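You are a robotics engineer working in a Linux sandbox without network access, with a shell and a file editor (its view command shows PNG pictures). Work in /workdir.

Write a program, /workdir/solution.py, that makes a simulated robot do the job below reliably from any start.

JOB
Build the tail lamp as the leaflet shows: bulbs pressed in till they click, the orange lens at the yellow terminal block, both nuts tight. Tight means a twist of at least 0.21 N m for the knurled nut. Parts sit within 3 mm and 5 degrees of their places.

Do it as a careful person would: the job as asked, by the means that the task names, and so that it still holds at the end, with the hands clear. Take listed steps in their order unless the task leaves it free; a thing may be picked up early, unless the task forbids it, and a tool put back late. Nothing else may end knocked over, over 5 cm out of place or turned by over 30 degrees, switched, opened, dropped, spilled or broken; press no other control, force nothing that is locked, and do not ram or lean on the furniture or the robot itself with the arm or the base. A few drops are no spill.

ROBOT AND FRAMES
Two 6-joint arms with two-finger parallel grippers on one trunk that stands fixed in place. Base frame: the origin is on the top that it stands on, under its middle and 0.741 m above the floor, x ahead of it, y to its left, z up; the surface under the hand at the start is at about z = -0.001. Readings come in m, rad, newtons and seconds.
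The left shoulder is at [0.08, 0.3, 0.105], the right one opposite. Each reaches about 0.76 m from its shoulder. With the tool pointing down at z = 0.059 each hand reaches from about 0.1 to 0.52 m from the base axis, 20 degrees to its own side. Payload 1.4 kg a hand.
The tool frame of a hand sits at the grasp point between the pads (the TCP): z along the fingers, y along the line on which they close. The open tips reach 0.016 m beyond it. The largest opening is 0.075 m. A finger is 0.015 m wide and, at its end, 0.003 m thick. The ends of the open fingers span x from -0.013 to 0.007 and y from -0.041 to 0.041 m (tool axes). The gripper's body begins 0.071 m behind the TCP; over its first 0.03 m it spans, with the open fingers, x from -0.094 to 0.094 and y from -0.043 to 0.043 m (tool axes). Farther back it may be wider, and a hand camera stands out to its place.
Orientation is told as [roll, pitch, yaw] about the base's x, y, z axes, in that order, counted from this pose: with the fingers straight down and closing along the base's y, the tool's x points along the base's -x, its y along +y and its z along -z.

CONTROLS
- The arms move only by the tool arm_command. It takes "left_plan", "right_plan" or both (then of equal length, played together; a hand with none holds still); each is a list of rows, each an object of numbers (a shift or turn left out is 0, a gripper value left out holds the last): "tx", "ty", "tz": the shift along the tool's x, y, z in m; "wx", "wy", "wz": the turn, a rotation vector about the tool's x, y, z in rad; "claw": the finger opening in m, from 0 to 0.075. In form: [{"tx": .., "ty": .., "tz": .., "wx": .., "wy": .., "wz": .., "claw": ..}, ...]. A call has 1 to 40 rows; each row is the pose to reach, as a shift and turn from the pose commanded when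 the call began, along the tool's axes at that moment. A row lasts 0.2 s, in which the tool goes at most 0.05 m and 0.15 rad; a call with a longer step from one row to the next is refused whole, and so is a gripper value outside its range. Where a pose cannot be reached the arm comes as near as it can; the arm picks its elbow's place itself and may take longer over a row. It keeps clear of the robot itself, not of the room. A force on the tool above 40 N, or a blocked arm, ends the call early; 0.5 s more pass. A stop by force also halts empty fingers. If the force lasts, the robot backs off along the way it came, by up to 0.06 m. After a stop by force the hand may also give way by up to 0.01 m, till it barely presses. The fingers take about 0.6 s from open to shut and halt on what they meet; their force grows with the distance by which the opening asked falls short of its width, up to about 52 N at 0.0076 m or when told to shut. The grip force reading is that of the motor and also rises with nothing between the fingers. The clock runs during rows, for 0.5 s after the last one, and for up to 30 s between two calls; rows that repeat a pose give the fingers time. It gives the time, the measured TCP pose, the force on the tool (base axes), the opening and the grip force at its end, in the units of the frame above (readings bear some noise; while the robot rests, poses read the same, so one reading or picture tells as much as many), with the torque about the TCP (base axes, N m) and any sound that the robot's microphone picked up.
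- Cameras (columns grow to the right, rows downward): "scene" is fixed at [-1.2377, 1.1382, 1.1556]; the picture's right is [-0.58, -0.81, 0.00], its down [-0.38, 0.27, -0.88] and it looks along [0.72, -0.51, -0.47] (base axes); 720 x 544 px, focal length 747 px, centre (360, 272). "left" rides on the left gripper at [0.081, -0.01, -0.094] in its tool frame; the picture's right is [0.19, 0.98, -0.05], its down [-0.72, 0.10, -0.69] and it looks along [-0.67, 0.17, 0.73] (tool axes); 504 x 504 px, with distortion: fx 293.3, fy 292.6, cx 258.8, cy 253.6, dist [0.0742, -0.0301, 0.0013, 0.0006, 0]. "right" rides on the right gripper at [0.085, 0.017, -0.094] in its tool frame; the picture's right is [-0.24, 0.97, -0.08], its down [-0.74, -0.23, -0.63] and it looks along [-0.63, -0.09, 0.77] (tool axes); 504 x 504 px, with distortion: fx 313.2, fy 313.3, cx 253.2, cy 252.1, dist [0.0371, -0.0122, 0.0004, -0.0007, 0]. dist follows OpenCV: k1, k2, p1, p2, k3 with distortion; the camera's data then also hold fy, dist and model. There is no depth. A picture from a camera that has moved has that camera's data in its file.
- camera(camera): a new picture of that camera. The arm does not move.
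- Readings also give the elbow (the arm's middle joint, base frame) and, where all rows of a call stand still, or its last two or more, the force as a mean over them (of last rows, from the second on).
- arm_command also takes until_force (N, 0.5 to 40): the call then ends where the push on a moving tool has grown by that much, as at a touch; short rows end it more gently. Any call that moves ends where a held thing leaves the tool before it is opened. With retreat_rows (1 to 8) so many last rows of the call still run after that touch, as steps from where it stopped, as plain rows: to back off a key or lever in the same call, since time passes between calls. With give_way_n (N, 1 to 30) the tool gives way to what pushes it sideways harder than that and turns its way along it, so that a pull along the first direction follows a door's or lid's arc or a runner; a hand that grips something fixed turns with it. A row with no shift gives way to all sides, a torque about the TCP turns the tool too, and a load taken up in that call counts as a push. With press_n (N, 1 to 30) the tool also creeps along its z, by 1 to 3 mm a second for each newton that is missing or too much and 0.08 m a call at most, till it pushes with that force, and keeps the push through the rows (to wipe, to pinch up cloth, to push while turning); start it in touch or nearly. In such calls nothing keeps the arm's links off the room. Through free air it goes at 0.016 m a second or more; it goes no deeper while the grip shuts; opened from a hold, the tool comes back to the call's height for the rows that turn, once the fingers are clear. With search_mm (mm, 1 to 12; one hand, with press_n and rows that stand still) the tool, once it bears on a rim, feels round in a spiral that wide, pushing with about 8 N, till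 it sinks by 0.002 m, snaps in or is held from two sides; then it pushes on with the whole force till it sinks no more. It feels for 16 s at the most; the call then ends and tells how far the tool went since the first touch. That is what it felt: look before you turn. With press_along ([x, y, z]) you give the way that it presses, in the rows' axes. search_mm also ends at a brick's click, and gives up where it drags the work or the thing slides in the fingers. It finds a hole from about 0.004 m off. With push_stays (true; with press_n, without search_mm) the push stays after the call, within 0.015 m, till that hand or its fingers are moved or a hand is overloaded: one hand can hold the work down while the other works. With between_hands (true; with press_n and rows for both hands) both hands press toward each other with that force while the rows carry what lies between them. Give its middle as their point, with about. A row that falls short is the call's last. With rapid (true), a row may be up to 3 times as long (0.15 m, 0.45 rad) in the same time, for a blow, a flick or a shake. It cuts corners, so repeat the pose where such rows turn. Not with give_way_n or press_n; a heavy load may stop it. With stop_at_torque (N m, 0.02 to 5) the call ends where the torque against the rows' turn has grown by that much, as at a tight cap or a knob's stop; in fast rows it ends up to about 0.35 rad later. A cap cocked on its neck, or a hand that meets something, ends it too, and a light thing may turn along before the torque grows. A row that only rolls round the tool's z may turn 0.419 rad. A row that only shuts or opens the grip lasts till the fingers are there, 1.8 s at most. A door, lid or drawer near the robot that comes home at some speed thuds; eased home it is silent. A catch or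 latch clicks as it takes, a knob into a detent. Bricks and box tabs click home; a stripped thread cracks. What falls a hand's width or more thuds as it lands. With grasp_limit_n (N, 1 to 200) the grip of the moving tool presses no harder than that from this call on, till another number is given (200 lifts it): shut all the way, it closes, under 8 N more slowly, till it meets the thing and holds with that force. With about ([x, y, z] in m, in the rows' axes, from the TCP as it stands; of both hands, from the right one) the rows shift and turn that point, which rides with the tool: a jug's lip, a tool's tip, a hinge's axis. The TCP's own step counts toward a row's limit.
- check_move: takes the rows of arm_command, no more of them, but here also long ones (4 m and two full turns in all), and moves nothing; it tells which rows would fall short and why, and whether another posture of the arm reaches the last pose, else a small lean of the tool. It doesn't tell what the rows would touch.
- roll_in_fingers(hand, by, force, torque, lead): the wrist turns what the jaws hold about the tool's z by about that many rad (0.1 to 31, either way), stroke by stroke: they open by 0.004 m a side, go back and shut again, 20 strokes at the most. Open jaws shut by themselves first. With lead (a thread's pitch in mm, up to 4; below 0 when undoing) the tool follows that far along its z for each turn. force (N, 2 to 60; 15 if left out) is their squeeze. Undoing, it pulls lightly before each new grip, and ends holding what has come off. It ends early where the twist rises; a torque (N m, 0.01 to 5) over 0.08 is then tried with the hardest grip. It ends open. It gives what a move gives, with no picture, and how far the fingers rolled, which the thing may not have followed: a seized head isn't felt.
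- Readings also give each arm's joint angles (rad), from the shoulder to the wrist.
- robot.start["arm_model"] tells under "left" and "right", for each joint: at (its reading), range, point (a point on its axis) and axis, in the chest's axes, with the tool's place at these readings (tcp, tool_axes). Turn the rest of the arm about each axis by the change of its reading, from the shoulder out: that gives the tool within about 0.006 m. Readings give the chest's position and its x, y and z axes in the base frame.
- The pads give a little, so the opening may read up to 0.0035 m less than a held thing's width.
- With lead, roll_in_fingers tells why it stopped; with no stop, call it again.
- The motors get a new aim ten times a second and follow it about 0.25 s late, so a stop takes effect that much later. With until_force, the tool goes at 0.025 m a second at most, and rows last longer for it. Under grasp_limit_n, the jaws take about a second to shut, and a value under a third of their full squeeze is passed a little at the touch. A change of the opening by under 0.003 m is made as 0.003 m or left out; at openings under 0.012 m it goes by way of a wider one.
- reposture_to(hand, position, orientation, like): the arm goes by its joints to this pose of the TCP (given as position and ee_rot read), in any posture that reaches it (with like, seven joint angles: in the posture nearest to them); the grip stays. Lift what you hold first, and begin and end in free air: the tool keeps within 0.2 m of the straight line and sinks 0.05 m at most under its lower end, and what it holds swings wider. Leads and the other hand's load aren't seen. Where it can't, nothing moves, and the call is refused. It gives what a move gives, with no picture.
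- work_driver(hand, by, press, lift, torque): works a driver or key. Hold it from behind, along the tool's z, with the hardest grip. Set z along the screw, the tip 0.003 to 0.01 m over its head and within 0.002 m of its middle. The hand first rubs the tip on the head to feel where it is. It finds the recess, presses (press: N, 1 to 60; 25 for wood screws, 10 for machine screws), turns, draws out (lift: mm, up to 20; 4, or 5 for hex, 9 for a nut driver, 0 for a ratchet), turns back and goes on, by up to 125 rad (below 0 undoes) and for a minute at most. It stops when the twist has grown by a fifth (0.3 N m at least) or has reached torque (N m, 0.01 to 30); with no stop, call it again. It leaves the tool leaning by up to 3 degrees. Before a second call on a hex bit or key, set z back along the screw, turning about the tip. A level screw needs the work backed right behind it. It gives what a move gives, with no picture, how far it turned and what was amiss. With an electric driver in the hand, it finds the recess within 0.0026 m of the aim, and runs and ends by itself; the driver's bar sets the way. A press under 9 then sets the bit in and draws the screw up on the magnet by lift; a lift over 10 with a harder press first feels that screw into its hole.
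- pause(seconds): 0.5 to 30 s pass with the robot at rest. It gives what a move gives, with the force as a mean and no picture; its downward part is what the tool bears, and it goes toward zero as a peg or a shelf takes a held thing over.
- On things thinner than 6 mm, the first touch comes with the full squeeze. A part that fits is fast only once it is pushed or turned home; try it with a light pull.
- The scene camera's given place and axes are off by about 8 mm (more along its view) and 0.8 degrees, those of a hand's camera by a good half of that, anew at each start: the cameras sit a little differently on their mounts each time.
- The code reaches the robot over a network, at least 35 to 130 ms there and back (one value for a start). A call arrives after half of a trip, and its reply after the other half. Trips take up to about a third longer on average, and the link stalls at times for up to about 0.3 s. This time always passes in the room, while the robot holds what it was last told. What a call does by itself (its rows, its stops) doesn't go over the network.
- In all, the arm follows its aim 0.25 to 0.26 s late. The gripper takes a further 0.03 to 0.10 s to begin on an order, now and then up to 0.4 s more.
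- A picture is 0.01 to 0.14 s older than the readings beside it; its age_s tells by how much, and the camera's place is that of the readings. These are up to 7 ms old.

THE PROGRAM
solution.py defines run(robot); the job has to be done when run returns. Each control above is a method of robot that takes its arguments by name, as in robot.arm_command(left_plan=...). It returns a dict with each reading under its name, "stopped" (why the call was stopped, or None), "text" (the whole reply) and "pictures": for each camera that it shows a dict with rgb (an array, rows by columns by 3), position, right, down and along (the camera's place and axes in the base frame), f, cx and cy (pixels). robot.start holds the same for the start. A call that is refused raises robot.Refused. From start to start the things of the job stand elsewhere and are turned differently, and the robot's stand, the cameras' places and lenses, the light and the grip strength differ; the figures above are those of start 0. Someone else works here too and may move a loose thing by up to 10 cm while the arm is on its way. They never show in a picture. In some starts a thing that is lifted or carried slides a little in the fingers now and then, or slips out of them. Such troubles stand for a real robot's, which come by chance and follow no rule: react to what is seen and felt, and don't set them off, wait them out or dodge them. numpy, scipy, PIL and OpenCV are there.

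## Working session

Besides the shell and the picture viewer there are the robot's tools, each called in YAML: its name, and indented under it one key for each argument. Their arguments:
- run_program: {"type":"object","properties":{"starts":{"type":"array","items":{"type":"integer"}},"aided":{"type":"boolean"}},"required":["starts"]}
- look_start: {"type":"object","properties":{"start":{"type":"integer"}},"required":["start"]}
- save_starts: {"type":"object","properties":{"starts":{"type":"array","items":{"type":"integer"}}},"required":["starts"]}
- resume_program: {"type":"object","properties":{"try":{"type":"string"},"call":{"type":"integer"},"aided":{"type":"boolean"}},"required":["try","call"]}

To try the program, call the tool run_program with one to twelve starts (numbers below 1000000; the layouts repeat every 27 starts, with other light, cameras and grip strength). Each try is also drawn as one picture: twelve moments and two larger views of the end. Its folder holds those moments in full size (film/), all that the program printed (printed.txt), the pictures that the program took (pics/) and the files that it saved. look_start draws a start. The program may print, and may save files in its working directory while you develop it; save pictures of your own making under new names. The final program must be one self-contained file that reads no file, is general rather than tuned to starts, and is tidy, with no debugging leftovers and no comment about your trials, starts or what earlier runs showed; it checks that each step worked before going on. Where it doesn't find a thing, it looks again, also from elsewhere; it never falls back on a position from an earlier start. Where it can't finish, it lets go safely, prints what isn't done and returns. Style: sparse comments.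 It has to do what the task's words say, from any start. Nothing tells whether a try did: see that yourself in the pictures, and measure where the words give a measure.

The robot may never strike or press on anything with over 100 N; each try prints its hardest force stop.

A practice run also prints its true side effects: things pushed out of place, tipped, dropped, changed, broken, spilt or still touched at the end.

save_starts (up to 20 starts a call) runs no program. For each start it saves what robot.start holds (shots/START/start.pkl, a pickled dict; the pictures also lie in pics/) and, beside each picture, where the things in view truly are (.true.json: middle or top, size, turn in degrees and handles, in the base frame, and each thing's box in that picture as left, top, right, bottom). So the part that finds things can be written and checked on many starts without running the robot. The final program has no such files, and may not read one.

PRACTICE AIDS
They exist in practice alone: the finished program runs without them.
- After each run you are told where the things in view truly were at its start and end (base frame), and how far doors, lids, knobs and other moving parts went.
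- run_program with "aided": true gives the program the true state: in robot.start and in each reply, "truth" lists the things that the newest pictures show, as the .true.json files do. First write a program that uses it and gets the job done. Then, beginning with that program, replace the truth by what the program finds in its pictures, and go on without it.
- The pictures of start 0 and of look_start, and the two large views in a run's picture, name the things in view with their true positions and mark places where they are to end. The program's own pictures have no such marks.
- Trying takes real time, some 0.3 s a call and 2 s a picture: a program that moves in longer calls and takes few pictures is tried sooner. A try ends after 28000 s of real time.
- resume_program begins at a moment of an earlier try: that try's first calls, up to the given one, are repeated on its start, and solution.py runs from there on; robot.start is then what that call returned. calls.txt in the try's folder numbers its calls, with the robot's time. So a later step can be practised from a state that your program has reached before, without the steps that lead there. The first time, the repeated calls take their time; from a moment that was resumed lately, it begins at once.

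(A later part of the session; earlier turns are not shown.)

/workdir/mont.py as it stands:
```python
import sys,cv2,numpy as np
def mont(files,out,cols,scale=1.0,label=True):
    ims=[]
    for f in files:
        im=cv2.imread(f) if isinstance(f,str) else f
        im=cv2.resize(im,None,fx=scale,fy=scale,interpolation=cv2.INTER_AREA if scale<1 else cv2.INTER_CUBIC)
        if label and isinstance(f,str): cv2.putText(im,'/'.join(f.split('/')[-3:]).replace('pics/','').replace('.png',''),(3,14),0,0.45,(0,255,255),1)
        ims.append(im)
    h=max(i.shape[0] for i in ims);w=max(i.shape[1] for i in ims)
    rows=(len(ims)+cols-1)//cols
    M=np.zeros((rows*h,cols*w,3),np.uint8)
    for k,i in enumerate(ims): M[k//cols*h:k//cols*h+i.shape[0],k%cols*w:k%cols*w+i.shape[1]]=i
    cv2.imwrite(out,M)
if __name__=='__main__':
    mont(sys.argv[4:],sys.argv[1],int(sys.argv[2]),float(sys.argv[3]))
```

View /workdir/v/a.png

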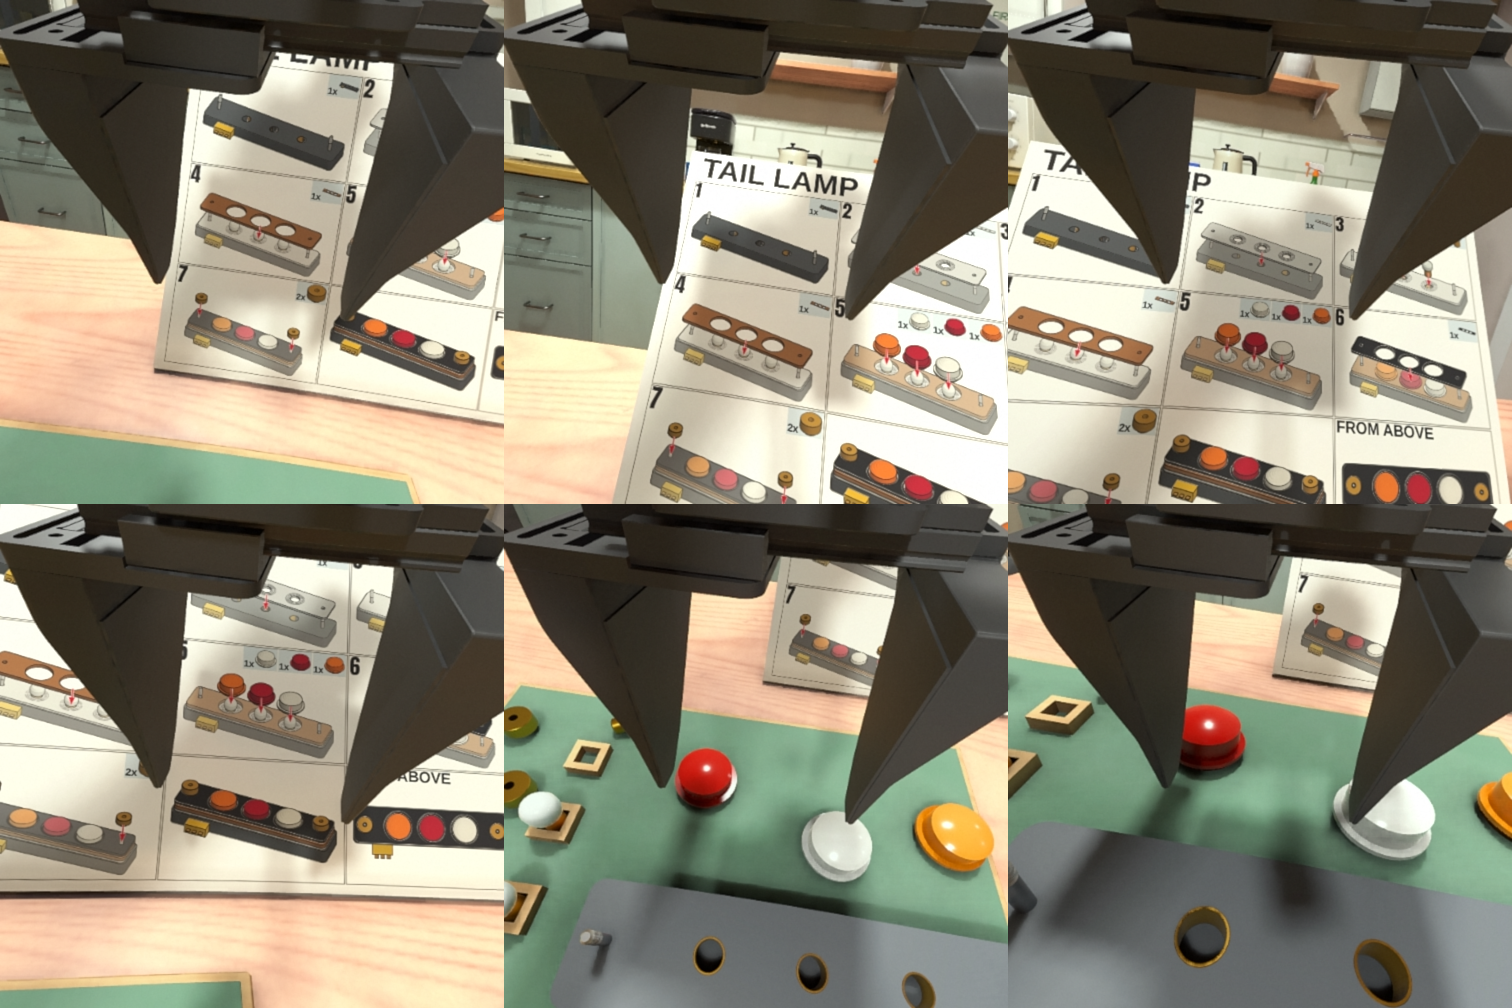

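View /workdir/v/b.png

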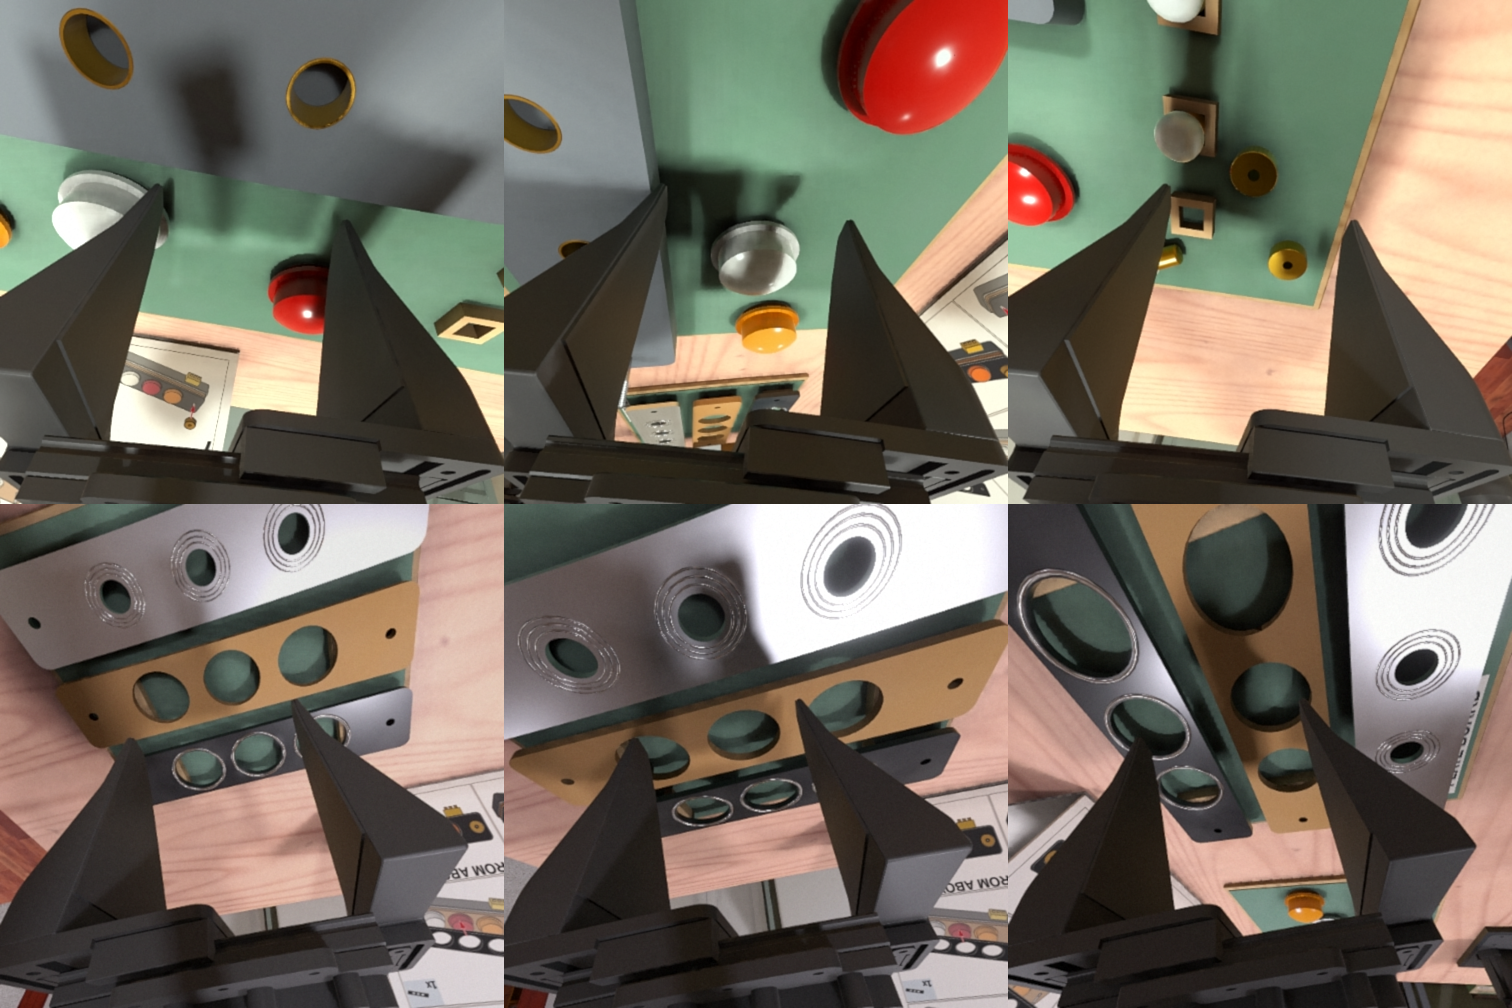

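```bash
cd /workdir
cat > src/base0.py <<'E'
import time
import numpy as np
import cv2
from scipy.spatial.transform import Rotation as Rot

DOWN = np.diag([-1.0, 1.0, -1.0])
def rv(v): return Rot.from_rotvec(np.asarray(v, float)).as_matrix()
def logr(R): return Rot.from_matrix(R).as_rotvec()
def rpy(r, p, y): return Rot.from_euler('xyz', [r, p, y]).as_matrix() @ DOWN
J6 = [0, 1, 3, 4, 5, 6]

class Chain:
    def __init__(s, start, name):
        m = start['arm_model'][name]
        c = np.array(start['chest position'])
        s.at = np.array(m['at'])[J6]; s.range = np.array(m['range'])[J6]
        s.point = np.array(m['point'])[J6] + c
        s.axis = np.array(m['axis'])[J6]; s.axis /= np.linalg.norm(s.axis, axis=1)[:, None]
        s.tcp = np.array(m['tcp']) + c
        s.R0 = Rot.from_matrix(np.array(m['tool_axes']).T).as_matrix()
    def fk(s, q, full=False):
        R, t = np.eye(3), np.zeros(3)
        A, P = [], []
        Rs = Rot.from_rotvec(s.axis * (q - s.at)[:, None]).as_matrix()
        for a, p, Ri in zip(s.axis, s.point, Rs):
            A.append(R @ a); P.append(R @ p + t)
            t = t + R @ (p - Ri @ p); R = R @ Ri
        p = R @ s.tcp + t
        if full: return p, R @ s.R0, np.array(A), np.array(P)
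        return p, R @ s.R0
    def ik(s, p, R, q=None):
        q = s.at.copy() if q is None else q.copy()
        for _ in range(60):
            p1, R1, A, P = s.fk(q, True)
            e = np.r_[p - p1, 0.2 * logr(R @ R1.T)]
            if np.linalg.norm(e) < 1e-5: break
            J = np.r_[np.cross(A, p1 - P).T, 0.2 * A.T]
            d = J.T @ np.linalg.solve(J @ J.T + 1e-5 * np.eye(6), e)
            q = np.clip(q + d * min(1, 0.4 / np.abs(d).max()), s.range[:, 0], s.range[:, 1])
        return q, np.linalg.norm(e)

class Arm:
    def __init__(s, robot, name):
        s.r, s.name = robot, name
        s.chain = Chain(robot.start, name)
        s.take(robot.start)
        s.cp, s.cR = s.p.copy(), s.R.copy()
    def take(s, o):
        s.o = o
        s.p = np.array(o[s.name + '_position']); s.R = rpy(*o[s.name + '_ee_rot'])
        s.q = np.array(o[s.name + '_joint angles'])[J6]
    def go(s, p, R, claw=None, hold=0, step=0.04, quiet=False, **kw):
        p = np.array(p, float)
        qq, e = s.chain.ik(p, R, s.q)
        if e > 1e-3:
            print('UNREACHABLE', p, qq.round(2)); return None
        d = s.cR.T @ (p - s.cp); w = logr(s.cR.T @ R)
        n = int(max(1, np.ceil(max(np.linalg.norm(d) / step, np.linalg.norm(w) / 0.13))))
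        rows = []
        for k in list(range(1, n + 1)) + [n] * hold:
            row = dict(zip(('tx', 'ty', 'tz', 'wx', 'wy', 'wz'), map(float, np.r_[d, w] * k / n)))
            if claw is not None: row['claw'] = claw
            rows.append(row)
        o = s.r.arm_command(**{s.name + '_plan': rows}, **kw)
        s.cp, s.cR = p, R
        s.take(o)
        extra = [l for l in o['text'].split('\n') if not l.startswith(('left_', 'right_', 'chest', 'time_s')) and 'joints allow' not in l]
        if not quiet: print(s.name[0], 'cmd', p.round(4), 'err', ((s.p - p) * 1e3).round(1), np.degrees(logr(s.R @ R.T)).round(2), 'F', o[s.name+'_contact_force'], 'dq', ((s.q - qq) * 1e3).round(0), o['stopped'] or '', extra or '')
        return o
E
cat src/base0.py > solution.py; cat >> solution.py <<'E'

def run(robot):
    np.set_printoptions(suppress=True, linewidth=200)
    L, R = Arm(robot, 'left'), Arm(robot, 'right')
    p0 = np.array([0.27, 0.14, 0.12]); R0 = rpy(0, 0, 0)
    L.go(p0, R0); robot.camera(camera='left')
    L.go(p0, R0, hold=3)
    L.go(p0, R0, hold=10); robot.camera(camera='left')
    for ax in range(3):
        for d in [1, 2, 3, 4, 6, 8, 7, 6, 5, 4, 3, 2, 0, -2, 0]:
            L.go(p0 + np.eye(3)[ax] * d * 1e-3, R0); robot.camera(camera='left')
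E
```

```text
(no output)
```

run_program:
  starts: [1]

```text
start 1: the program ran to its end; ended at 47 s after 95 calls; force stops 0; side effects: none; picture: runs/004_start1/film.png
truly, at the start (base frame, m): lamp housing middle [0.233, 0.138, 0.031], turned -88.0 degrees; reflector plate middle [0.252, -0.292, 0.014], turned -88.0 degrees; cork gasket middle [0.325, -0.292, 0.015], turned 91.0 degrees; lamp bezel middle [0.403, -0.288, 0.013], turned 92.0 degrees; orange lens middle [0.349, 0.03, 0.016], turned -134.0 degrees; red lens middle [0.361, 0.23, 0.016], turned -75.0 degrees; white lens middle [0.324, 0.12, 0.016], turned -130.0 degrees; push-in bulb middle [0.247, 0.33, 0.021], turned -164.0 degrees; push-in bulb middle [0.305, 0.332, 0.021], turned -61.0 degrees; push-in bulb middle [0.407, 0.308, 0.012], turned 116.0 degrees; knurled nut middle [0.323, 0.371, 0.01], turned 153.0 degrees; knurled nut middle [0.383, 0.404, 0.01], turned -7.0 degrees; plate board middle [0.323, -0.29, 0.003], turned -88.0 degrees; lamp board middle [0.309, 0.215, 0.002], turned -88.0 degrees; tail lamp leaflet middle [0.602, -0.009, 0.126], turned -89.0 degrees
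truly, at the end (base frame, m): lamp housing middle [0.233, 0.138, 0.031], turned -88.0 degrees; reflector plate middle [0.252, -0.292, 0.014], turned -88.0 degrees; cork gasket middle [0.325, -0.292, 0.015], turned 91.0 degrees; lamp bezel middle [0.403, -0.288, 0.013], turned 92.0 degrees; orange lens middle [0.349, 0.03, 0.016], turned -134.0 degrees; red lens middle [0.361, 0.23, 0.016], turned -75.0 degrees; white lens middle [0.324, 0.12, 0.016], turned -130.0 degrees; push-in bulb middle [0.247, 0.33, 0.021], turned -164.0 degrees; push-in bulb middle [0.305, 0.332, 0.021], turned -61.0 degrees; push-in bulb middle [0.407, 0.308, 0.012], turned 116.0 degrees; knurled nut middle [0.323, 0.371, 0.01], turned 153.0 degrees; knurled nut middle [0.383, 0.404, 0.01], turned -7.0 degrees; plate board middle [0.323, -0.29, 0.003], turned -88.0 degrees; lamp board middle [0.309, 0.215, 0.002], turned -88.0 degrees; tail lamp leaflet middle [0.602, -0.009, 0.126], turned -89.0 degrees
 -7.  5. -9.  0.]  
l cmd [0.27  0.144 0.12 ] err [-0.2 -1.  -0.9] [-0.17  0.69 -0.11] F [1.1, -1.2, 0.2] dq [-1.  9. -5.  5. -9. -3.]  
l cmd [0.27  0.143 0.12 ] err [-0.3 -0.1 -1. ] [-0.17  0.69 -0.11] F [-1.1, 1.3, -0.6] dq [-4.  7. -3.  5. -9. -6.]  
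l cmd [0.27  0.142 0.12 ] err [-0.5  0.5 -1. ] [-0.17  0.69 -0.17] F [-0.7, 0.5, -0.9] dq [-4.  5. -1.  5. -9. -9.]  
l cmd [0.27 0.14 0.12] err [-1.2  1.4 -0.9] [-0.17  0.69 -0.11] F [-1.3, 1.9, -1.8] dq [-7.  1.  4.  4. -9. -7.]  
l cmd [0.27  0.138 0.12 ] err [-1.2  1.  -0.2] [-0.29  0.52 -0.11] F [-2.6, 3.0, -2.3] dq [-6. -1.  2.  4. -9. -8.]  
l cmd [0.27 0.14 0.12] err [-0.9 -0.7 -0.2] [-0.29  0.52 -0.11] F [-0.4, 1.1, -0.1] dq [-2.  1. -2.  4. -9. -3.]  
l cmd [0.27  0.14  0.121] err [-1.1 -0.7 -1.1] [-0.29  0.52 -0.11] F [-1.5, 1.5, -1.0] dq [-2.  2.  2.  0. -9. -3.]  
l cmd [0.27  0.14  0.122] err [-1.3 -0.7 -1.7] [-0.29  0.52 -0.11] F [-1.8, 1.5, -2.1] dq [-2.  2.  4. -3. -9. -3.]  
l cmd [0.27  0.14  0.123] err [-1.2 -0.2 -1. ] [-0.29  0.63 -0.11] F [-1.1, 0.7, -0.4] dq [-2.  2.  4.  0. -9. -3.]  
l cmd [0.27  0.14  0.124] err [ 0.1 -0.5 -0.2] [-0.4   0.29  0.  ] F [1.0, -0.4, 0.7] dq [-3.  2. -1.  0. -9. -3.]  
l cmd [0.27  0.14  0.126] err [-1.  -0.6 -1.6] [-0.34  0.52 -0.11] F [-2.7, 2.1, -2.3] dq [-2.  2.  4. -3. -9. -3.]  
l cmd [0.27  0.14  0.128] err [-1.1 -0.4 -1.8] [-0.34  0.57 -0.11] F [-1.7, 3.0, -3.4] dq [-2.  2.  5. -1. -9. -3.]  
l cmd [0.27  0.14  0.127] err [-0.9 -0.7 -1. ] [-0.34  0.52 -0.11] F [-0.7, 1.2, -1.2] dq [-2.  2.  3.  1. -9. -3.]  
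l cmd [0.27  0.14  0.126] err [-0.8 -0.7  0. ] [-0.34  0.52 -0.11] F [-0.3, 0.7, -0.9] dq [-2.  2. -1.  2. -9. -3.]  
l cmd [0.27  0.14  0.125] err [-0.8 -0.7  1. ] [-0.34  0.52 -0.11] F [-0.6, 0.5, 0.0] dq [-2.  2. -5.  8. -9. -3.]  
l cmd [0.27  0.14  0.124] err [-0.8 -0.8  1.9] [-0.34  0.52 -0.11] F [-0.7, -0.1, 0.3] dq [-2.  2. -9. 10. -9. -3.]  
l cmd [0.27  0.14  0.123] err [-0.5 -1.   2.7] [-0.4   0.4  -0.11] F [1.8, -1.5, 2.1] dq [ -2.   2. -12.  11.  -9.  -3.]  
l cmd [0.27  0.14  0.122] err [ 0.1 -0.6  3.5] [-0.4  0.4  0. ] F [1.1, -0.3, 1.8] dq [ -3.   2. -16.  15.  -9.  -3.]  
l cmd [0.27 0.14 0.12] err [-0.7 -0.5  3. ] [-0.29  0.46 -0.11] F [1.0, -1.2, 1.4] dq [ -2.   1. -12.  14.  -9.  -3.]  
l cmd [0.27  0.14  0.118] err [-0.5 -0.8  3.1] [-0.4   0.4  -0.11] F [0.0, -0.3, 1.4] dq [ -2.   1. -13.  13.  -9.  -3.]  
l cmd [0.27 0.14 0.12] err [-0.8 -0.7  1.2] [-0.29  0.52 -0.11] F [-2.8, 1.1, -1.5] dq [-2.  3. -5.  7. -9. -3.]
```

```bash
cd /workdir; cat runs/$(ls runs | tail -1)/printed.txt | head -34
```

```text
l cmd [0.27 0.14 0.12] err [ 3.8 -1.8 -1.8] [-0.23  0.69 -0.11] F [4.6, -1.6, 1.5] dq [ -5.  24. -19.   4.  -9.  -7.]  
l cmd [0.27 0.14 0.12] err [ 3.8 -1.9 -1.9] [-0.23  0.69 -0.11] F [3.5, -1.6, 1.3] dq [ -5.  24. -19.   4.  -9.  -7.]  
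l cmd [0.27 0.14 0.12] err [ 3.8 -1.9 -1.9] [-0.23  0.69 -0.11] F [2.9, -1.7, 1.0] dq [ -5.  24. -19.   4.  -9.  -7.]  
l cmd [0.271 0.14  0.12 ] err [ 2.8 -1.8 -1.9] [-0.17  0.8  -0.11] F [1.9, 0.6, 0.7] dq [ -3.  21. -16.   4.  -9.  -5.]  
l cmd [0.272 0.14  0.12 ] err [ 1.9 -1.7 -1.9] [-0.11  0.8  -0.11] F [0.3, 0.6, 0.0] dq [ -4.  20. -12.   3.  -9.  -4.]  
l cmd [0.273 0.14  0.12 ] err [ 0.9 -1.8 -1.9] [-0.17  0.8  -0.11] F [0.2, 0.6, 0.0] dq [-2. 17. -8.  3. -9. -2.]  
l cmd [0.274 0.14  0.12 ] err [ 0.3 -1.4 -1.6] [-0.11  0.8   0.  ] F [0.5, 0.5, -0.6] dq [-2. 14. -5.  3. -9. -2.]  
l cmd [0.276 0.14  0.12 ] err [-1.3 -1.1 -1.6] [-0.12  0.8   0.12] F [-0.9, 1.1, -1.9] dq [ 0.  7.  2.  2. -9.  1.]  
l cmd [0.278 0.14  0.12 ] err [-1.6 -2.  -0.2] [-0.4   0.4   0.23] F [-2.6, 1.2, -2.1] dq [ 4.  1.  1.  1. -9.  5.]  
l cmd [0.277 0.14  0.12 ] err [-0.5 -2.  -0.2] [-0.4   0.4   0.23] F [-2.5, 0.6, -2.4] dq [ 2.  4. -3.  1. -9.  3.]  
l cmd [0.276 0.14  0.12 ] err [ 0.2 -2.3 -0.1] [-0.4   0.29  0.12] F [1.3, -0.1, -0.6] dq [ 0.  7. -7.  2. -9.  1.]  
l cmd [0.275 0.14  0.12 ] err [ 1.1 -2.6 -0.3] [-0.4   0.29  0.  ] F [1.1, -0.4, 0.7] dq [ -0.  10. -10.   2.  -9.   2.]  
l cmd [0.274 0.14  0.12 ] err [ 1.6 -3.  -0.4] [-0.4   0.4  -0.11] F [2.1, -0.1, 0.1] dq [ -0.  14. -12.   3.  -9.  -0.]  
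l cmd [0.273 0.14  0.12 ] err [ 1.9 -2.2 -0.9] [-0.29  0.52  0.  ] F [1.2, -1.3, 1.4] dq [ -2.  15. -12.   3.  -9.  -2.]  
l cmd [0.272 0.14  0.12 ] err [ 2.7 -2.3 -0.9] [-0.29  0.52 -0.11] F [2.6, -1.0, 0.9] dq [ -4.  18. -16.   3.  -9.  -4.]  
l cmd [0.27 0.14 0.12] err [ 2.3 -1.2 -1.3] [-0.17  0.69  0.  ] F [4.0, -1.4, 1.5] dq [ -5.  17. -10.   2.  -9.  -7.]  
l cmd [0.268 0.14  0.12 ] err [ 2.5 -1.3 -1.5] [-0.17  0.69 -0.06] F [2.6, -0.4, 0.5] dq [ -6.  19. -12.   5.  -9.  -7.]  
l cmd [0.27 0.14 0.12] err [ 0.5 -1.2 -1.6] [-0.11  0.8  -0.11] F [2.1, -0.5, 0.3] dq [-2. 13. -7.  4. -9. -3.]  
l cmd [0.27  0.141 0.12 ] err [ 0.6 -1.7 -1.1] [-0.17  0.8   0.  ] F [1.5, -1.7, 0.6] dq [ -2.  14. -10.   4.  -9.  -2.]  
l cmd [0.27  0.142 0.12 ] err [ 0.4 -3.  -1.1] [-0.23  0.69  0.  ] F [4.7, -1.5, 0.8] dq [  3.  16. -12.   5.  -9.   2.]  
l cmd [0.27  0.143 0.12 ] err [ 1.2 -2.8 -1.5] [-0.23  0.8   0.12] F [2.0, -2.0, 0.0] dq [ -1.  16. -10.   5.  -9.   1.]  
l cmd [0.27  0.144 0.12 ] err [ 1.2 -3.6 -1.1] [-0.17  0.69  0.12] F [2.0, -2.2, 1.4] dq [  2.  18. -12.   5.  -9.   4.]  
l cmd [0.27  0.146 0.12 ] err [ 1.  -3.4 -0.5] [-0.29  0.57  0.12] F [3.8, -2.5, 2.1] dq [  3.  15. -14.   5.  -9.   5.]  
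l cmd [0.27  0.148 0.12 ] err [ 0.6 -4.3 -0.9] [-0.17  0.69  0.12] F [1.3, -2.6, 0.7] dq [  7.  17. -14.   6.  -9.   7.]  
l cmd [0.27  0.147 0.12 ] err [ 0.6 -3.3 -0.9] [-0.17  0.69  0.12] F [2.3, -1.9, 0.9] dq [  4.  15. -12.   6.  -9.   4.]  
l cmd [0.27  0.146 0.12 ] err [ 0.5 -2.5 -0.9] [-0.17  0.69  0.12] F [1.2, -1.3, 0.3] dq [  1.  13. -10.   5.  -9.   3.]  
l cmd [0.27  0.145 0.12 ] err [ 0.4 -1.7 -0.9] [-0.17  0.69  0.  ] F [1.0, -1.1, 0.2] dq [-2. 11. -7.  5. -9.  0.]  
l cmd [0.27  0.144 0.12 ] err [-0.2 -1.  -0.9] [-0.17  0.69 -0.11] F [1.1, -1.2, 0.2] dq [-1.  9. -5.  5. -9. -3.]  
l cmd [0.27  0.143 0.12 ] err [-0.3 -0.1 -1. ] [-0.17  0.69 -0.11] F [-1.1, 1.3, -0.6] dq [-4.  7. -3.  5. -9. -6.]  
l cmd [0.27  0.142 0.12 ] err [-0.5  0.5 -1. ] [-0.17  0.69 -0.17] F [-0.7, 0.5, -0.9] dq [-4.  5. -1.  5. -9. -9.]  
l cmd [0.27 0.14 0.12] err [-1.2  1.4 -0.9] [-0.17  0.69 -0.11] F [-1.3, 1.9, -1.8] dq [-7.  1.  4.  4. -9. -7.]  
l cmd [0.27  0.138 0.12 ] err [-1.2  1.  -0.2] [-0.29  0.52 -0.11] F [-2.6, 3.0, -2.3] dq [-6. -1.  2.  4. -9. -8.]  
l cmd [0.27 0.14 0.12] err [-0.9 -0.7 -0.2] [-0.29  0.52 -0.11] F [-0.4, 1.1, -0.1] dq [-2.  1. -2.  4. -9. -3.]  
l cmd [0.27  0.14  0.121] err [-1.1 -0.7 -1.1] [-0.29  0.52 -0.11] F [-1.5, 1.5, -1.0] dq [-2.  2.  2.  0. -9. -3.]  
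```

```bash
cd /workdir && ls . src runs
cat src/base0.py > solution.py; cat >> solution.py <<'E'

def look_pose(A, robot, target, dist, r, p, y, off=0.3):
    pic = robot.start['pictures'][A.name]
    R0 = rpy(*robot.start[A.name + '_ee_rot']); p0 = np.array(robot.start[A.name + '_position'])
    c = R0.T @ (pic['position'] - p0); d = R0.T @ (pic['along'] - off * pic['down']); d /= np.linalg.norm(d)
    R = rv([0, 0, y]) @ rpy(r, p, 0)
    return np.array(target) - R @ (c + d * dist), R

def run(robot):
    np.set_printoptions(suppress=True, linewidth=200)
    import pickle
    T = {t['name']: t for t in robot.start['truth']}
    L, R = Arm(robot, 'left'), Arm(robot, 'right')
    rng = np.random.default_rng(1)
    log = []
    H = np.array(T['lamp housing']['centre']); G = np.array(T['cork gasket']['centre'])
    def tour(A, target, n, yaws, spread):
        k = 0
        for _ in range(3000):
            p, Rm = look_pose(A, robot, target + rng.uniform(-1, 1, 3) * spread, rng.uniform(0.17, 0.3), rng.uniform(-0.5, 0.5), rng.uniform(-0.6, 0.5), rng.uniform(*yaws), 0.45)
            if p[2] < 0.09 or p[0] > 0.42 or p[0] < 0.17: continue
            ok = True; q = A.q
            for f in np.linspace(0.15, 1, 7):
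                q, e = A.chain.ik(A.cp + (p - A.cp) * f, A.cR @ rv(logr(A.cR.T @ Rm) * f), q)
                if e > 1e-4 or (q - A.chain.range[:, 0]).min() < 0.08 or (A.chain.range[:, 1] - q).min() < 0.08 or q[2] < 0.3: ok = False; break
            if not ok: continue
            A.go(p, Rm, quiet=True)
            o = robot.camera(camera=A.name)
            log.append(dict(arm=A.name, q=A.q, qc=q, p=A.p, R=A.R, pic=o['pictures'][A.name], F=A.o[A.name + '_contact_force']))
            k += 1
            if k == n: break
    lp, lR = L.cp, L.cR
    tour(L, H, 36, (-1.9, 0.9), np.array([0.01, 0.05, 0]))
    L.go([0.3, 0.2, 0.13], lR); L.go([0.3, 0.42, 0.13], lR)
    tour(R, G, 24, (-0.5, 1.8), np.array([0.05, 0.05, 0]))
    R.go([0.3, -0.1, 0.13], rpy(0, 0, 1.2))
    tour(R, H, 12, (0.8, 2.2), np.array([0.01, 0.05, 0]))
    pickle.dump(dict(log=log, start=robot.start), open('log.pkl', 'wb'))
E
```

```text
.:
mont.py
pics
runs
shots
show_truth.py
solution.py
src
start0
summ.py
v

runs:
003_start1
004_start1

src:
base0.py
```

run_program:
  starts: [1,4,5]
  aided: true

```text
start 1: the program ran to its end; ended at 158 s after 146 calls; force stops 0; side effects: none; picture: runs/005_start1/film.png
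truly, at the start (base frame, m): lamp housing middle [0.233, 0.138, 0.031], turned -88.0 degrees; reflector plate middle [0.252, -0.292, 0.014], turned -88.0 degrees; cork gasket middle [0.325, -0.292, 0.015], turned 91.0 degrees; lamp bezel middle [0.403, -0.288, 0.013], turned 92.0 degrees; orange lens middle [0.349, 0.03, 0.016], turned -134.0 degrees; red lens middle [0.361, 0.23, 0.016], turned -75.0 degrees; white lens middle [0.324, 0.12, 0.016], turned -130.0 degrees; push-in bulb middle [0.247, 0.33, 0.021], turned -164.0 degrees; push-in bulb middle [0.305, 0.332, 0.021], turned -61.0 degrees; push-in bulb middle [0.407, 0.308, 0.012], turned 116.0 degrees; knurled nut middle [0.323, 0.371, 0.01], turned 153.0 degrees; knurled nut middle [0.383, 0.404, 0.01], turned -7.0 degrees; plate board middle [0.323, -0.29, 0.003], turned -88.0 degrees; lamp board middle [0.309, 0.215, 0.002], turned -88.0 degrees; tail lamp leaflet middle [0.602, -0.009, 0.126], turned -89.0 degrees
truly, at the end (base frame, m): lamp housing middle [0.233, 0.138, 0.031], turned -88.0 degrees; reflector plate middle [0.252, -0.292, 0.014], turned -88.0 degrees; cork gasket middle [0.325, -0.292, 0.015], turned 91.0 degrees; orange lens middle [0.349, 0.03, 0.016], turned -134.0 degrees; red lens middle [0.361, 0.23, 0.016], turned -75.0 degrees; white lens middle [0.324, 0.12, 0.016], turned -130.0 degrees; push-in bulb middle [0.247, 0.33, 0.021], turned -164.0 degrees; push-in bulb middle [0.305, 0.332, 0.021], turned -61.0 degrees; push-in bulb middle [0.405, 0.307, 0.012], turned 171.0 degrees; knurled nut middle [0.323, 0.371, 0.01], turned 153.0 degrees; knurled nut middle [0.383, 0.404, 0.01], turned -7.0 degrees; lamp board middle [0.309, 0.215, 0.002], turned -88.0 degrees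; tail lamp leaflet middle [0.602, -0.009, 0.126], turned -89.0 degrees; plate board middle [0.323, -0.29, 0.003], turned -88.0 degrees
UNREACHABLE [0.25372902 0.17313422 0.13715191] [ 0.47 -0.51  2.14  1.54  1.31  2.06]
l cmd [0.3  0.2  0.13] err [-55.1  57.5 -54.7] [-7.96 16.27 58.26] F [2.7, -0.7, 1.6] dq [-487. -145.  466. -117. -224.  511.]  
l cmd [0.3  0.42 0.13] err [-137.2 -108.6  -55.7] [-8.71 16.47 58.43] F [3.3, 0.2, 0.0] dq [-150. -390.  699.  -33. -149.  857.]  ["left hand out of reach, approached as far as the arm can: row 3 (row 3: the arm would meet the robot's body; short by 0.008 m and 0.0 rad)"]
r cmd [ 0.3  -0.1   0.13] err [-1.3  0.7  0.1] [ 0.6  -0.35  0.46] F [-2.9, -3.2, -2.8] dq [  2. -14.  13. -12.  -4.  -4.]

start 4: the program ran to its end; ended at 161 s after 147 calls; force stops 1, the hardest at 40 N; side effects: the hand isn't clear of tl housing; picture: runs/005_start4/film.png
truly, at the start (base frame, m): lamp housing middle [0.269, 0.203, 0.028], turned -91.0 degrees; reflector plate middle [0.255, -0.236, 0.016], turned -91.0 degrees; cork gasket middle [0.329, -0.241, 0.017], turned -94.0 degrees; lamp bezel middle [0.408, -0.24, 0.015], turned 89.0 degrees; orange lens middle [0.397, 0.137, 0.015], turned 168.0 degrees; red lens middle [0.452, 0.295, 0.015], turned 17.0 degrees; white lens middle [0.367, 0.255, 0.015], turned -85.0 degrees; push-in bulb middle [0.353, 0.332, 0.012], turned -37.0 degrees; push-in bulb middle [0.43, 0.359, 0.012], turned -69.0 degrees; knurled nut middle [0.33, 0.428, 0.01], turned -97.0 degrees; knurled nut middle [0.439, 0.477, 0.002], turned -66.0 degrees; lamp board middle [0.338, 0.267, 0.003], turned -91.0 degrees; plate board middle [0.327, -0.238, 0.004], turned -91.0 degrees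; tail lamp leaflet middle [0.626, 0.029, 0.128], turned -91.0 degrees
truly, at the end (base frame, m): lamp housing middle [0.268, 0.203, 0.028], turned -91.0 degrees; reflector plate middle [0.255, -0.236, 0.016], turned -91.0 degrees; cork gasket middle [0.329, -0.241, 0.017], turned -94.0 degrees; lamp bezel middle [0.408, -0.24, 0.015], turned 89.0 degrees; orange lens middle [0.397, 0.137, 0.015], turned 168.0 degrees; red lens middle [0.452, 0.295, 0.015], turned 17.0 degrees; white lens middle [0.368, 0.255, 0.015], turned -85.0 degrees; push-in bulb middle [0.273, 0.34, 0.012], turned -119.0 degrees; push-in bulb middle [0.353, 0.332, 0.012], turned -37.0 degrees; push-in bulb middle [0.431, 0.359, 0.012], turned -68.0 degrees; knurled nut middle [0.33, 0.428, 0.01], turned -97.0 degrees; knurled nut middle [0.439, 0.477, 0.002], turned -66.0 degrees; lamp board middle [0.338, 0.267, 0.003], turned -91.0 degrees; tail lamp leaflet middle [0.626, 0.029, 0.128], turned -91.0 degrees; plate board middle [0.327, -0.238, 0.004], turned -91.0 degrees
l cmd [0.3  0.2  0.13] err [-48.  124.5 -83.1] [-47.65  42.71  89.49] F [-6.6, 3.9, 25.7] dq [-1169.   348.   520.   -83.  -693.   250.]  
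l cmd [0.3  0.42 0.13] err [-55.  -96.1 -78.3] [-51.18  40.92  88.9 ] F [0.0, -0.8, 1.9] dq [-477.  295.  593.  -89. -728.  917.] stopped in row 3 (left hand): the force on the tool passed its limit at 40 N (the readings are from after the stop); the commanded pose is now the measured one ["left hand out of reach, approached as far as the arm can: row 3 (row 3: the arm would meet the robot's body; short by 0.034 m and 0.0 rad)", 'stops so far: 1, the hardest at 40 N', 'stopped in row 3 (left hand): the force on the tool passed its limit at 40 N (the readings are from after the stop); the commanded pose is now the measured one']
r cmd [ 0.3  -0.1   0.13] err [-0.7 -1.1 -0.9] [ 0.77 -0.24  0.29] F [-1.7, -3.5, -1.8] dq [ -5. -16.  22. -17.  -9.  -9.]  ['stops so far: 1, the hardest at 40 N']

start 5: the program ran to its end; ended at 167 s after 147 calls; force stops 0; side effects: none; picture: runs/005_start5/film.png
truly, at the start (base frame, m): lamp housing middle [0.282, 0.136, 0.035], turned -95.0 degrees; reflector plate middle [0.244, -0.298, 0.019], turned -95.0 degrees; cork gasket middle [0.318, -0.302, 0.02], turned 87.0 degrees; lamp bezel middle [0.392, -0.312, 0.018], turned 85.0 degrees; red lens middle [0.477, 0.256, 0.022], turned -10.0 degrees; white lens middle [0.396, 0.111, 0.022], turned 103.0 degrees; push-in bulb middle [0.317, 0.313, 0.026], turned 53.0 degrees; push-in bulb middle [0.35, 0.325, 0.018], turned -150.0 degrees; push-in bulb middle [0.548, 0.349, 0.01], turned -128.0 degrees; knurled nut middle [0.322, 0.423, 0.009], turned 39.0 degrees; knurled nut middle [0.436, 0.388, 0.016], turned -129.0 degrees; plate board middle [0.313, -0.304, 0.008], turned -95.0 degrees; lamp board middle [0.361, 0.199, 0.008], turned -95.0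 degrees; tail lamp leaflet middle [0.631, -0.063, 0.133], turned -96.0 degrees
truly, at the end (base frame, m): lamp housing middle [0.282, 0.136, 0.035], turned -95.0 degrees; reflector plate middle [0.244, -0.298, 0.019], turned -95.0 degrees; cork gasket middle [0.318, -0.302, 0.02], turned 87.0 degrees; lamp bezel middle [0.392, -0.312, 0.018], turned 85.0 degrees; orange lens middle [0.388, 0.03, 0.022], turned 129.0 degrees; red lens middle [0.477, 0.256, 0.022], turned -10.0 degrees; white lens middle [0.396, 0.111, 0.022], turned 103.0 degrees; push-in bulb middle [0.317, 0.313, 0.026], turned 53.0 degrees; push-in bulb middle [0.35, 0.325, 0.018], turned -150.0 degrees; push-in bulb middle [0.548, 0.349, 0.01], turned -128.0 degrees; knurled nut middle [0.322, 0.423, 0.009], turned 39.0 degrees; knurled nut middle [0.436, 0.388, 0.016], turned -129.0 degrees; lamp board middle [0.361, 0.199, 0.008], turned -95.0 degrees; tail lamp leaflet middle [0.631, -0.063, 0.133], turned -96.0 degrees; plate board middle [0.313, -0.304, 0.008], turned -95.0 degrees
l cmd [0.3  0.2  0.13] err [-0.7 -0.4 -0.5] [-0.57 -0.18  0.81] F [-3.3, 1.0, -1.5] dq [ -5. -10.  11.  -9. -10.   8.]  
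l cmd [0.3  0.42 0.13] err [-0.7 -2.4 -0.2] [-0.17 -0.57  0.06] F [-3.2, -2.9, -1.6] dq [  3. -14.  13.  -8.  -8.   5.]  
r cmd [ 0.3  -0.1   0.13] err [ 0.2 -1.9 -1.7] [ 0.06 -0.64 -0.52] F [-2.7, -1.8, -1.7] dq [ -2. -14.  23. -18.   9.   8.]
```

```bash
cd /workdir; ls runs; df -h . | tail -1
```

```text
003_start1
004_start1
005_start1
005_start4
005_start5
/dev/vda        252G  1.8G   80G   3% /
```

```bash
cd /workdir
python3 -c "
import cv2,pickle
from mont import mont
D=pickle.load(open('runs/005_start5/log.pkl','rb'))['log']
ims=[]
for i in range(0,72,3):
    im=D[i]['pic']['rgb'][...,::-1].copy(); cv2.putText(im,str(i),(5,490),0,1.2,(0,255,255),2); ims.append(im)
mont(ims,'v/a.png',6,0.5)
"
```

```text
(no output)
```

View /workdir/v/a.png

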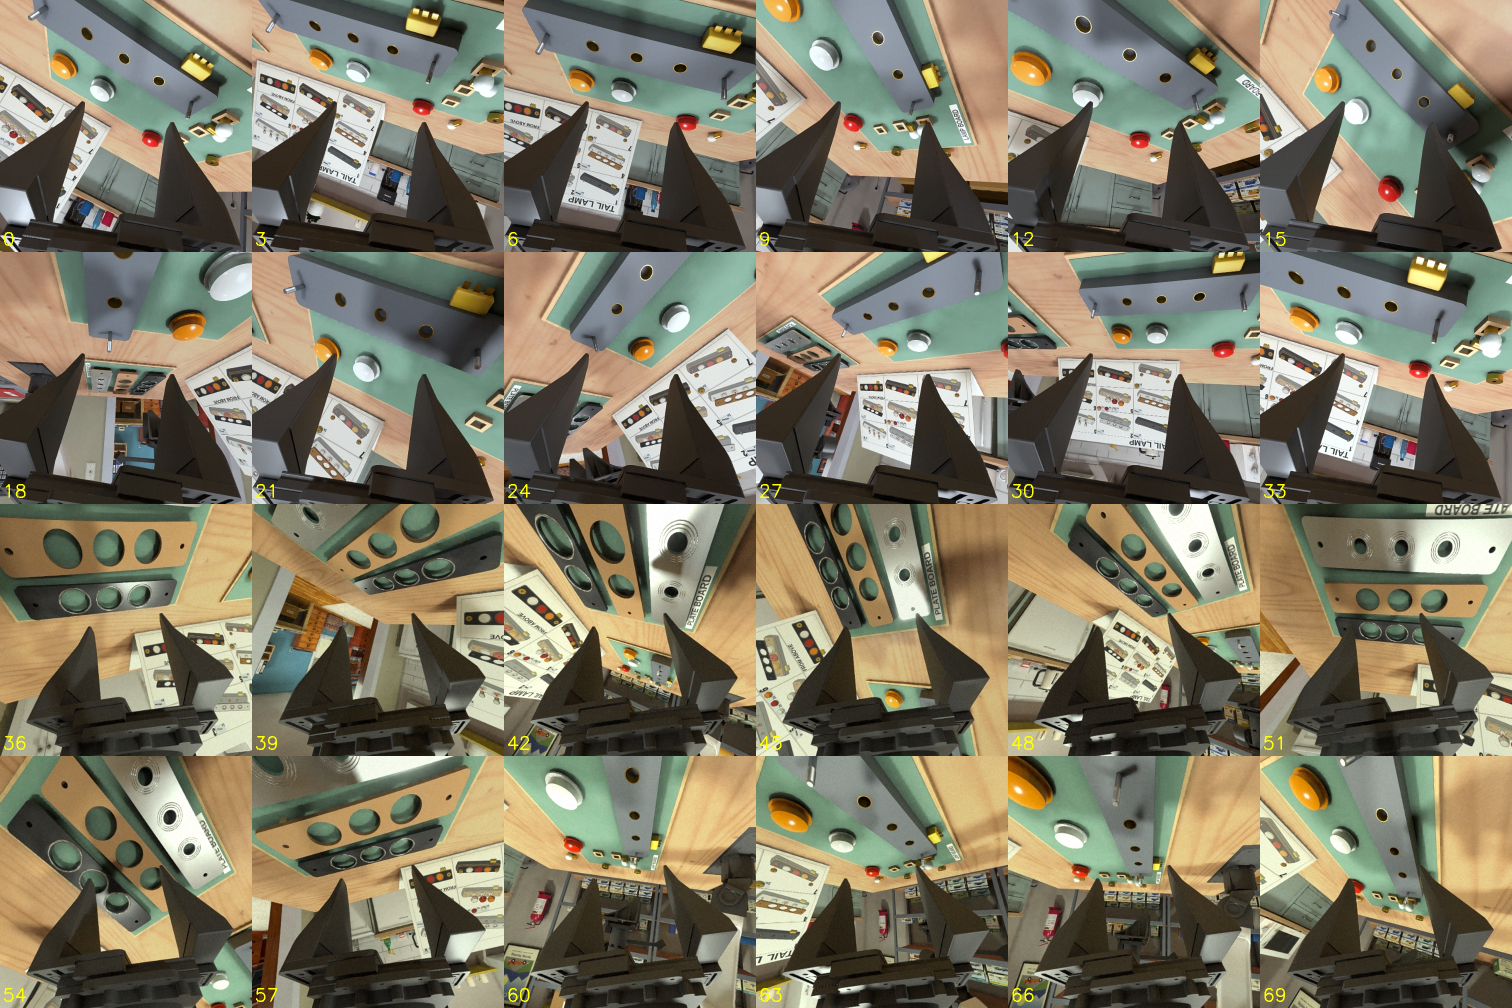

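```bash
cd /workdir && python3 -c "
import cv2,pickle,numpy as np
from mont import mont
D=pickle.load(open('runs/005_start5/log.pkl','rb'))['log']
g=lambda i:D[i]['pic']['rgb'][...,::-1]
a=cv2.resize(cv2.rotate(g(33)[:230],cv2.ROTATE_180),None,fx=3,fy=3,interpolation=cv2.INTER_CUBIC)
b=cv2.resize(cv2.rotate(g(6)[:200],cv2.ROTATE_180),None,fx=3,fy=3,interpolation=cv2.INTER_CUBIC)
cv2.imwrite('v/a.png',np.r_[a,b])
"
```

```text
(no output)
```

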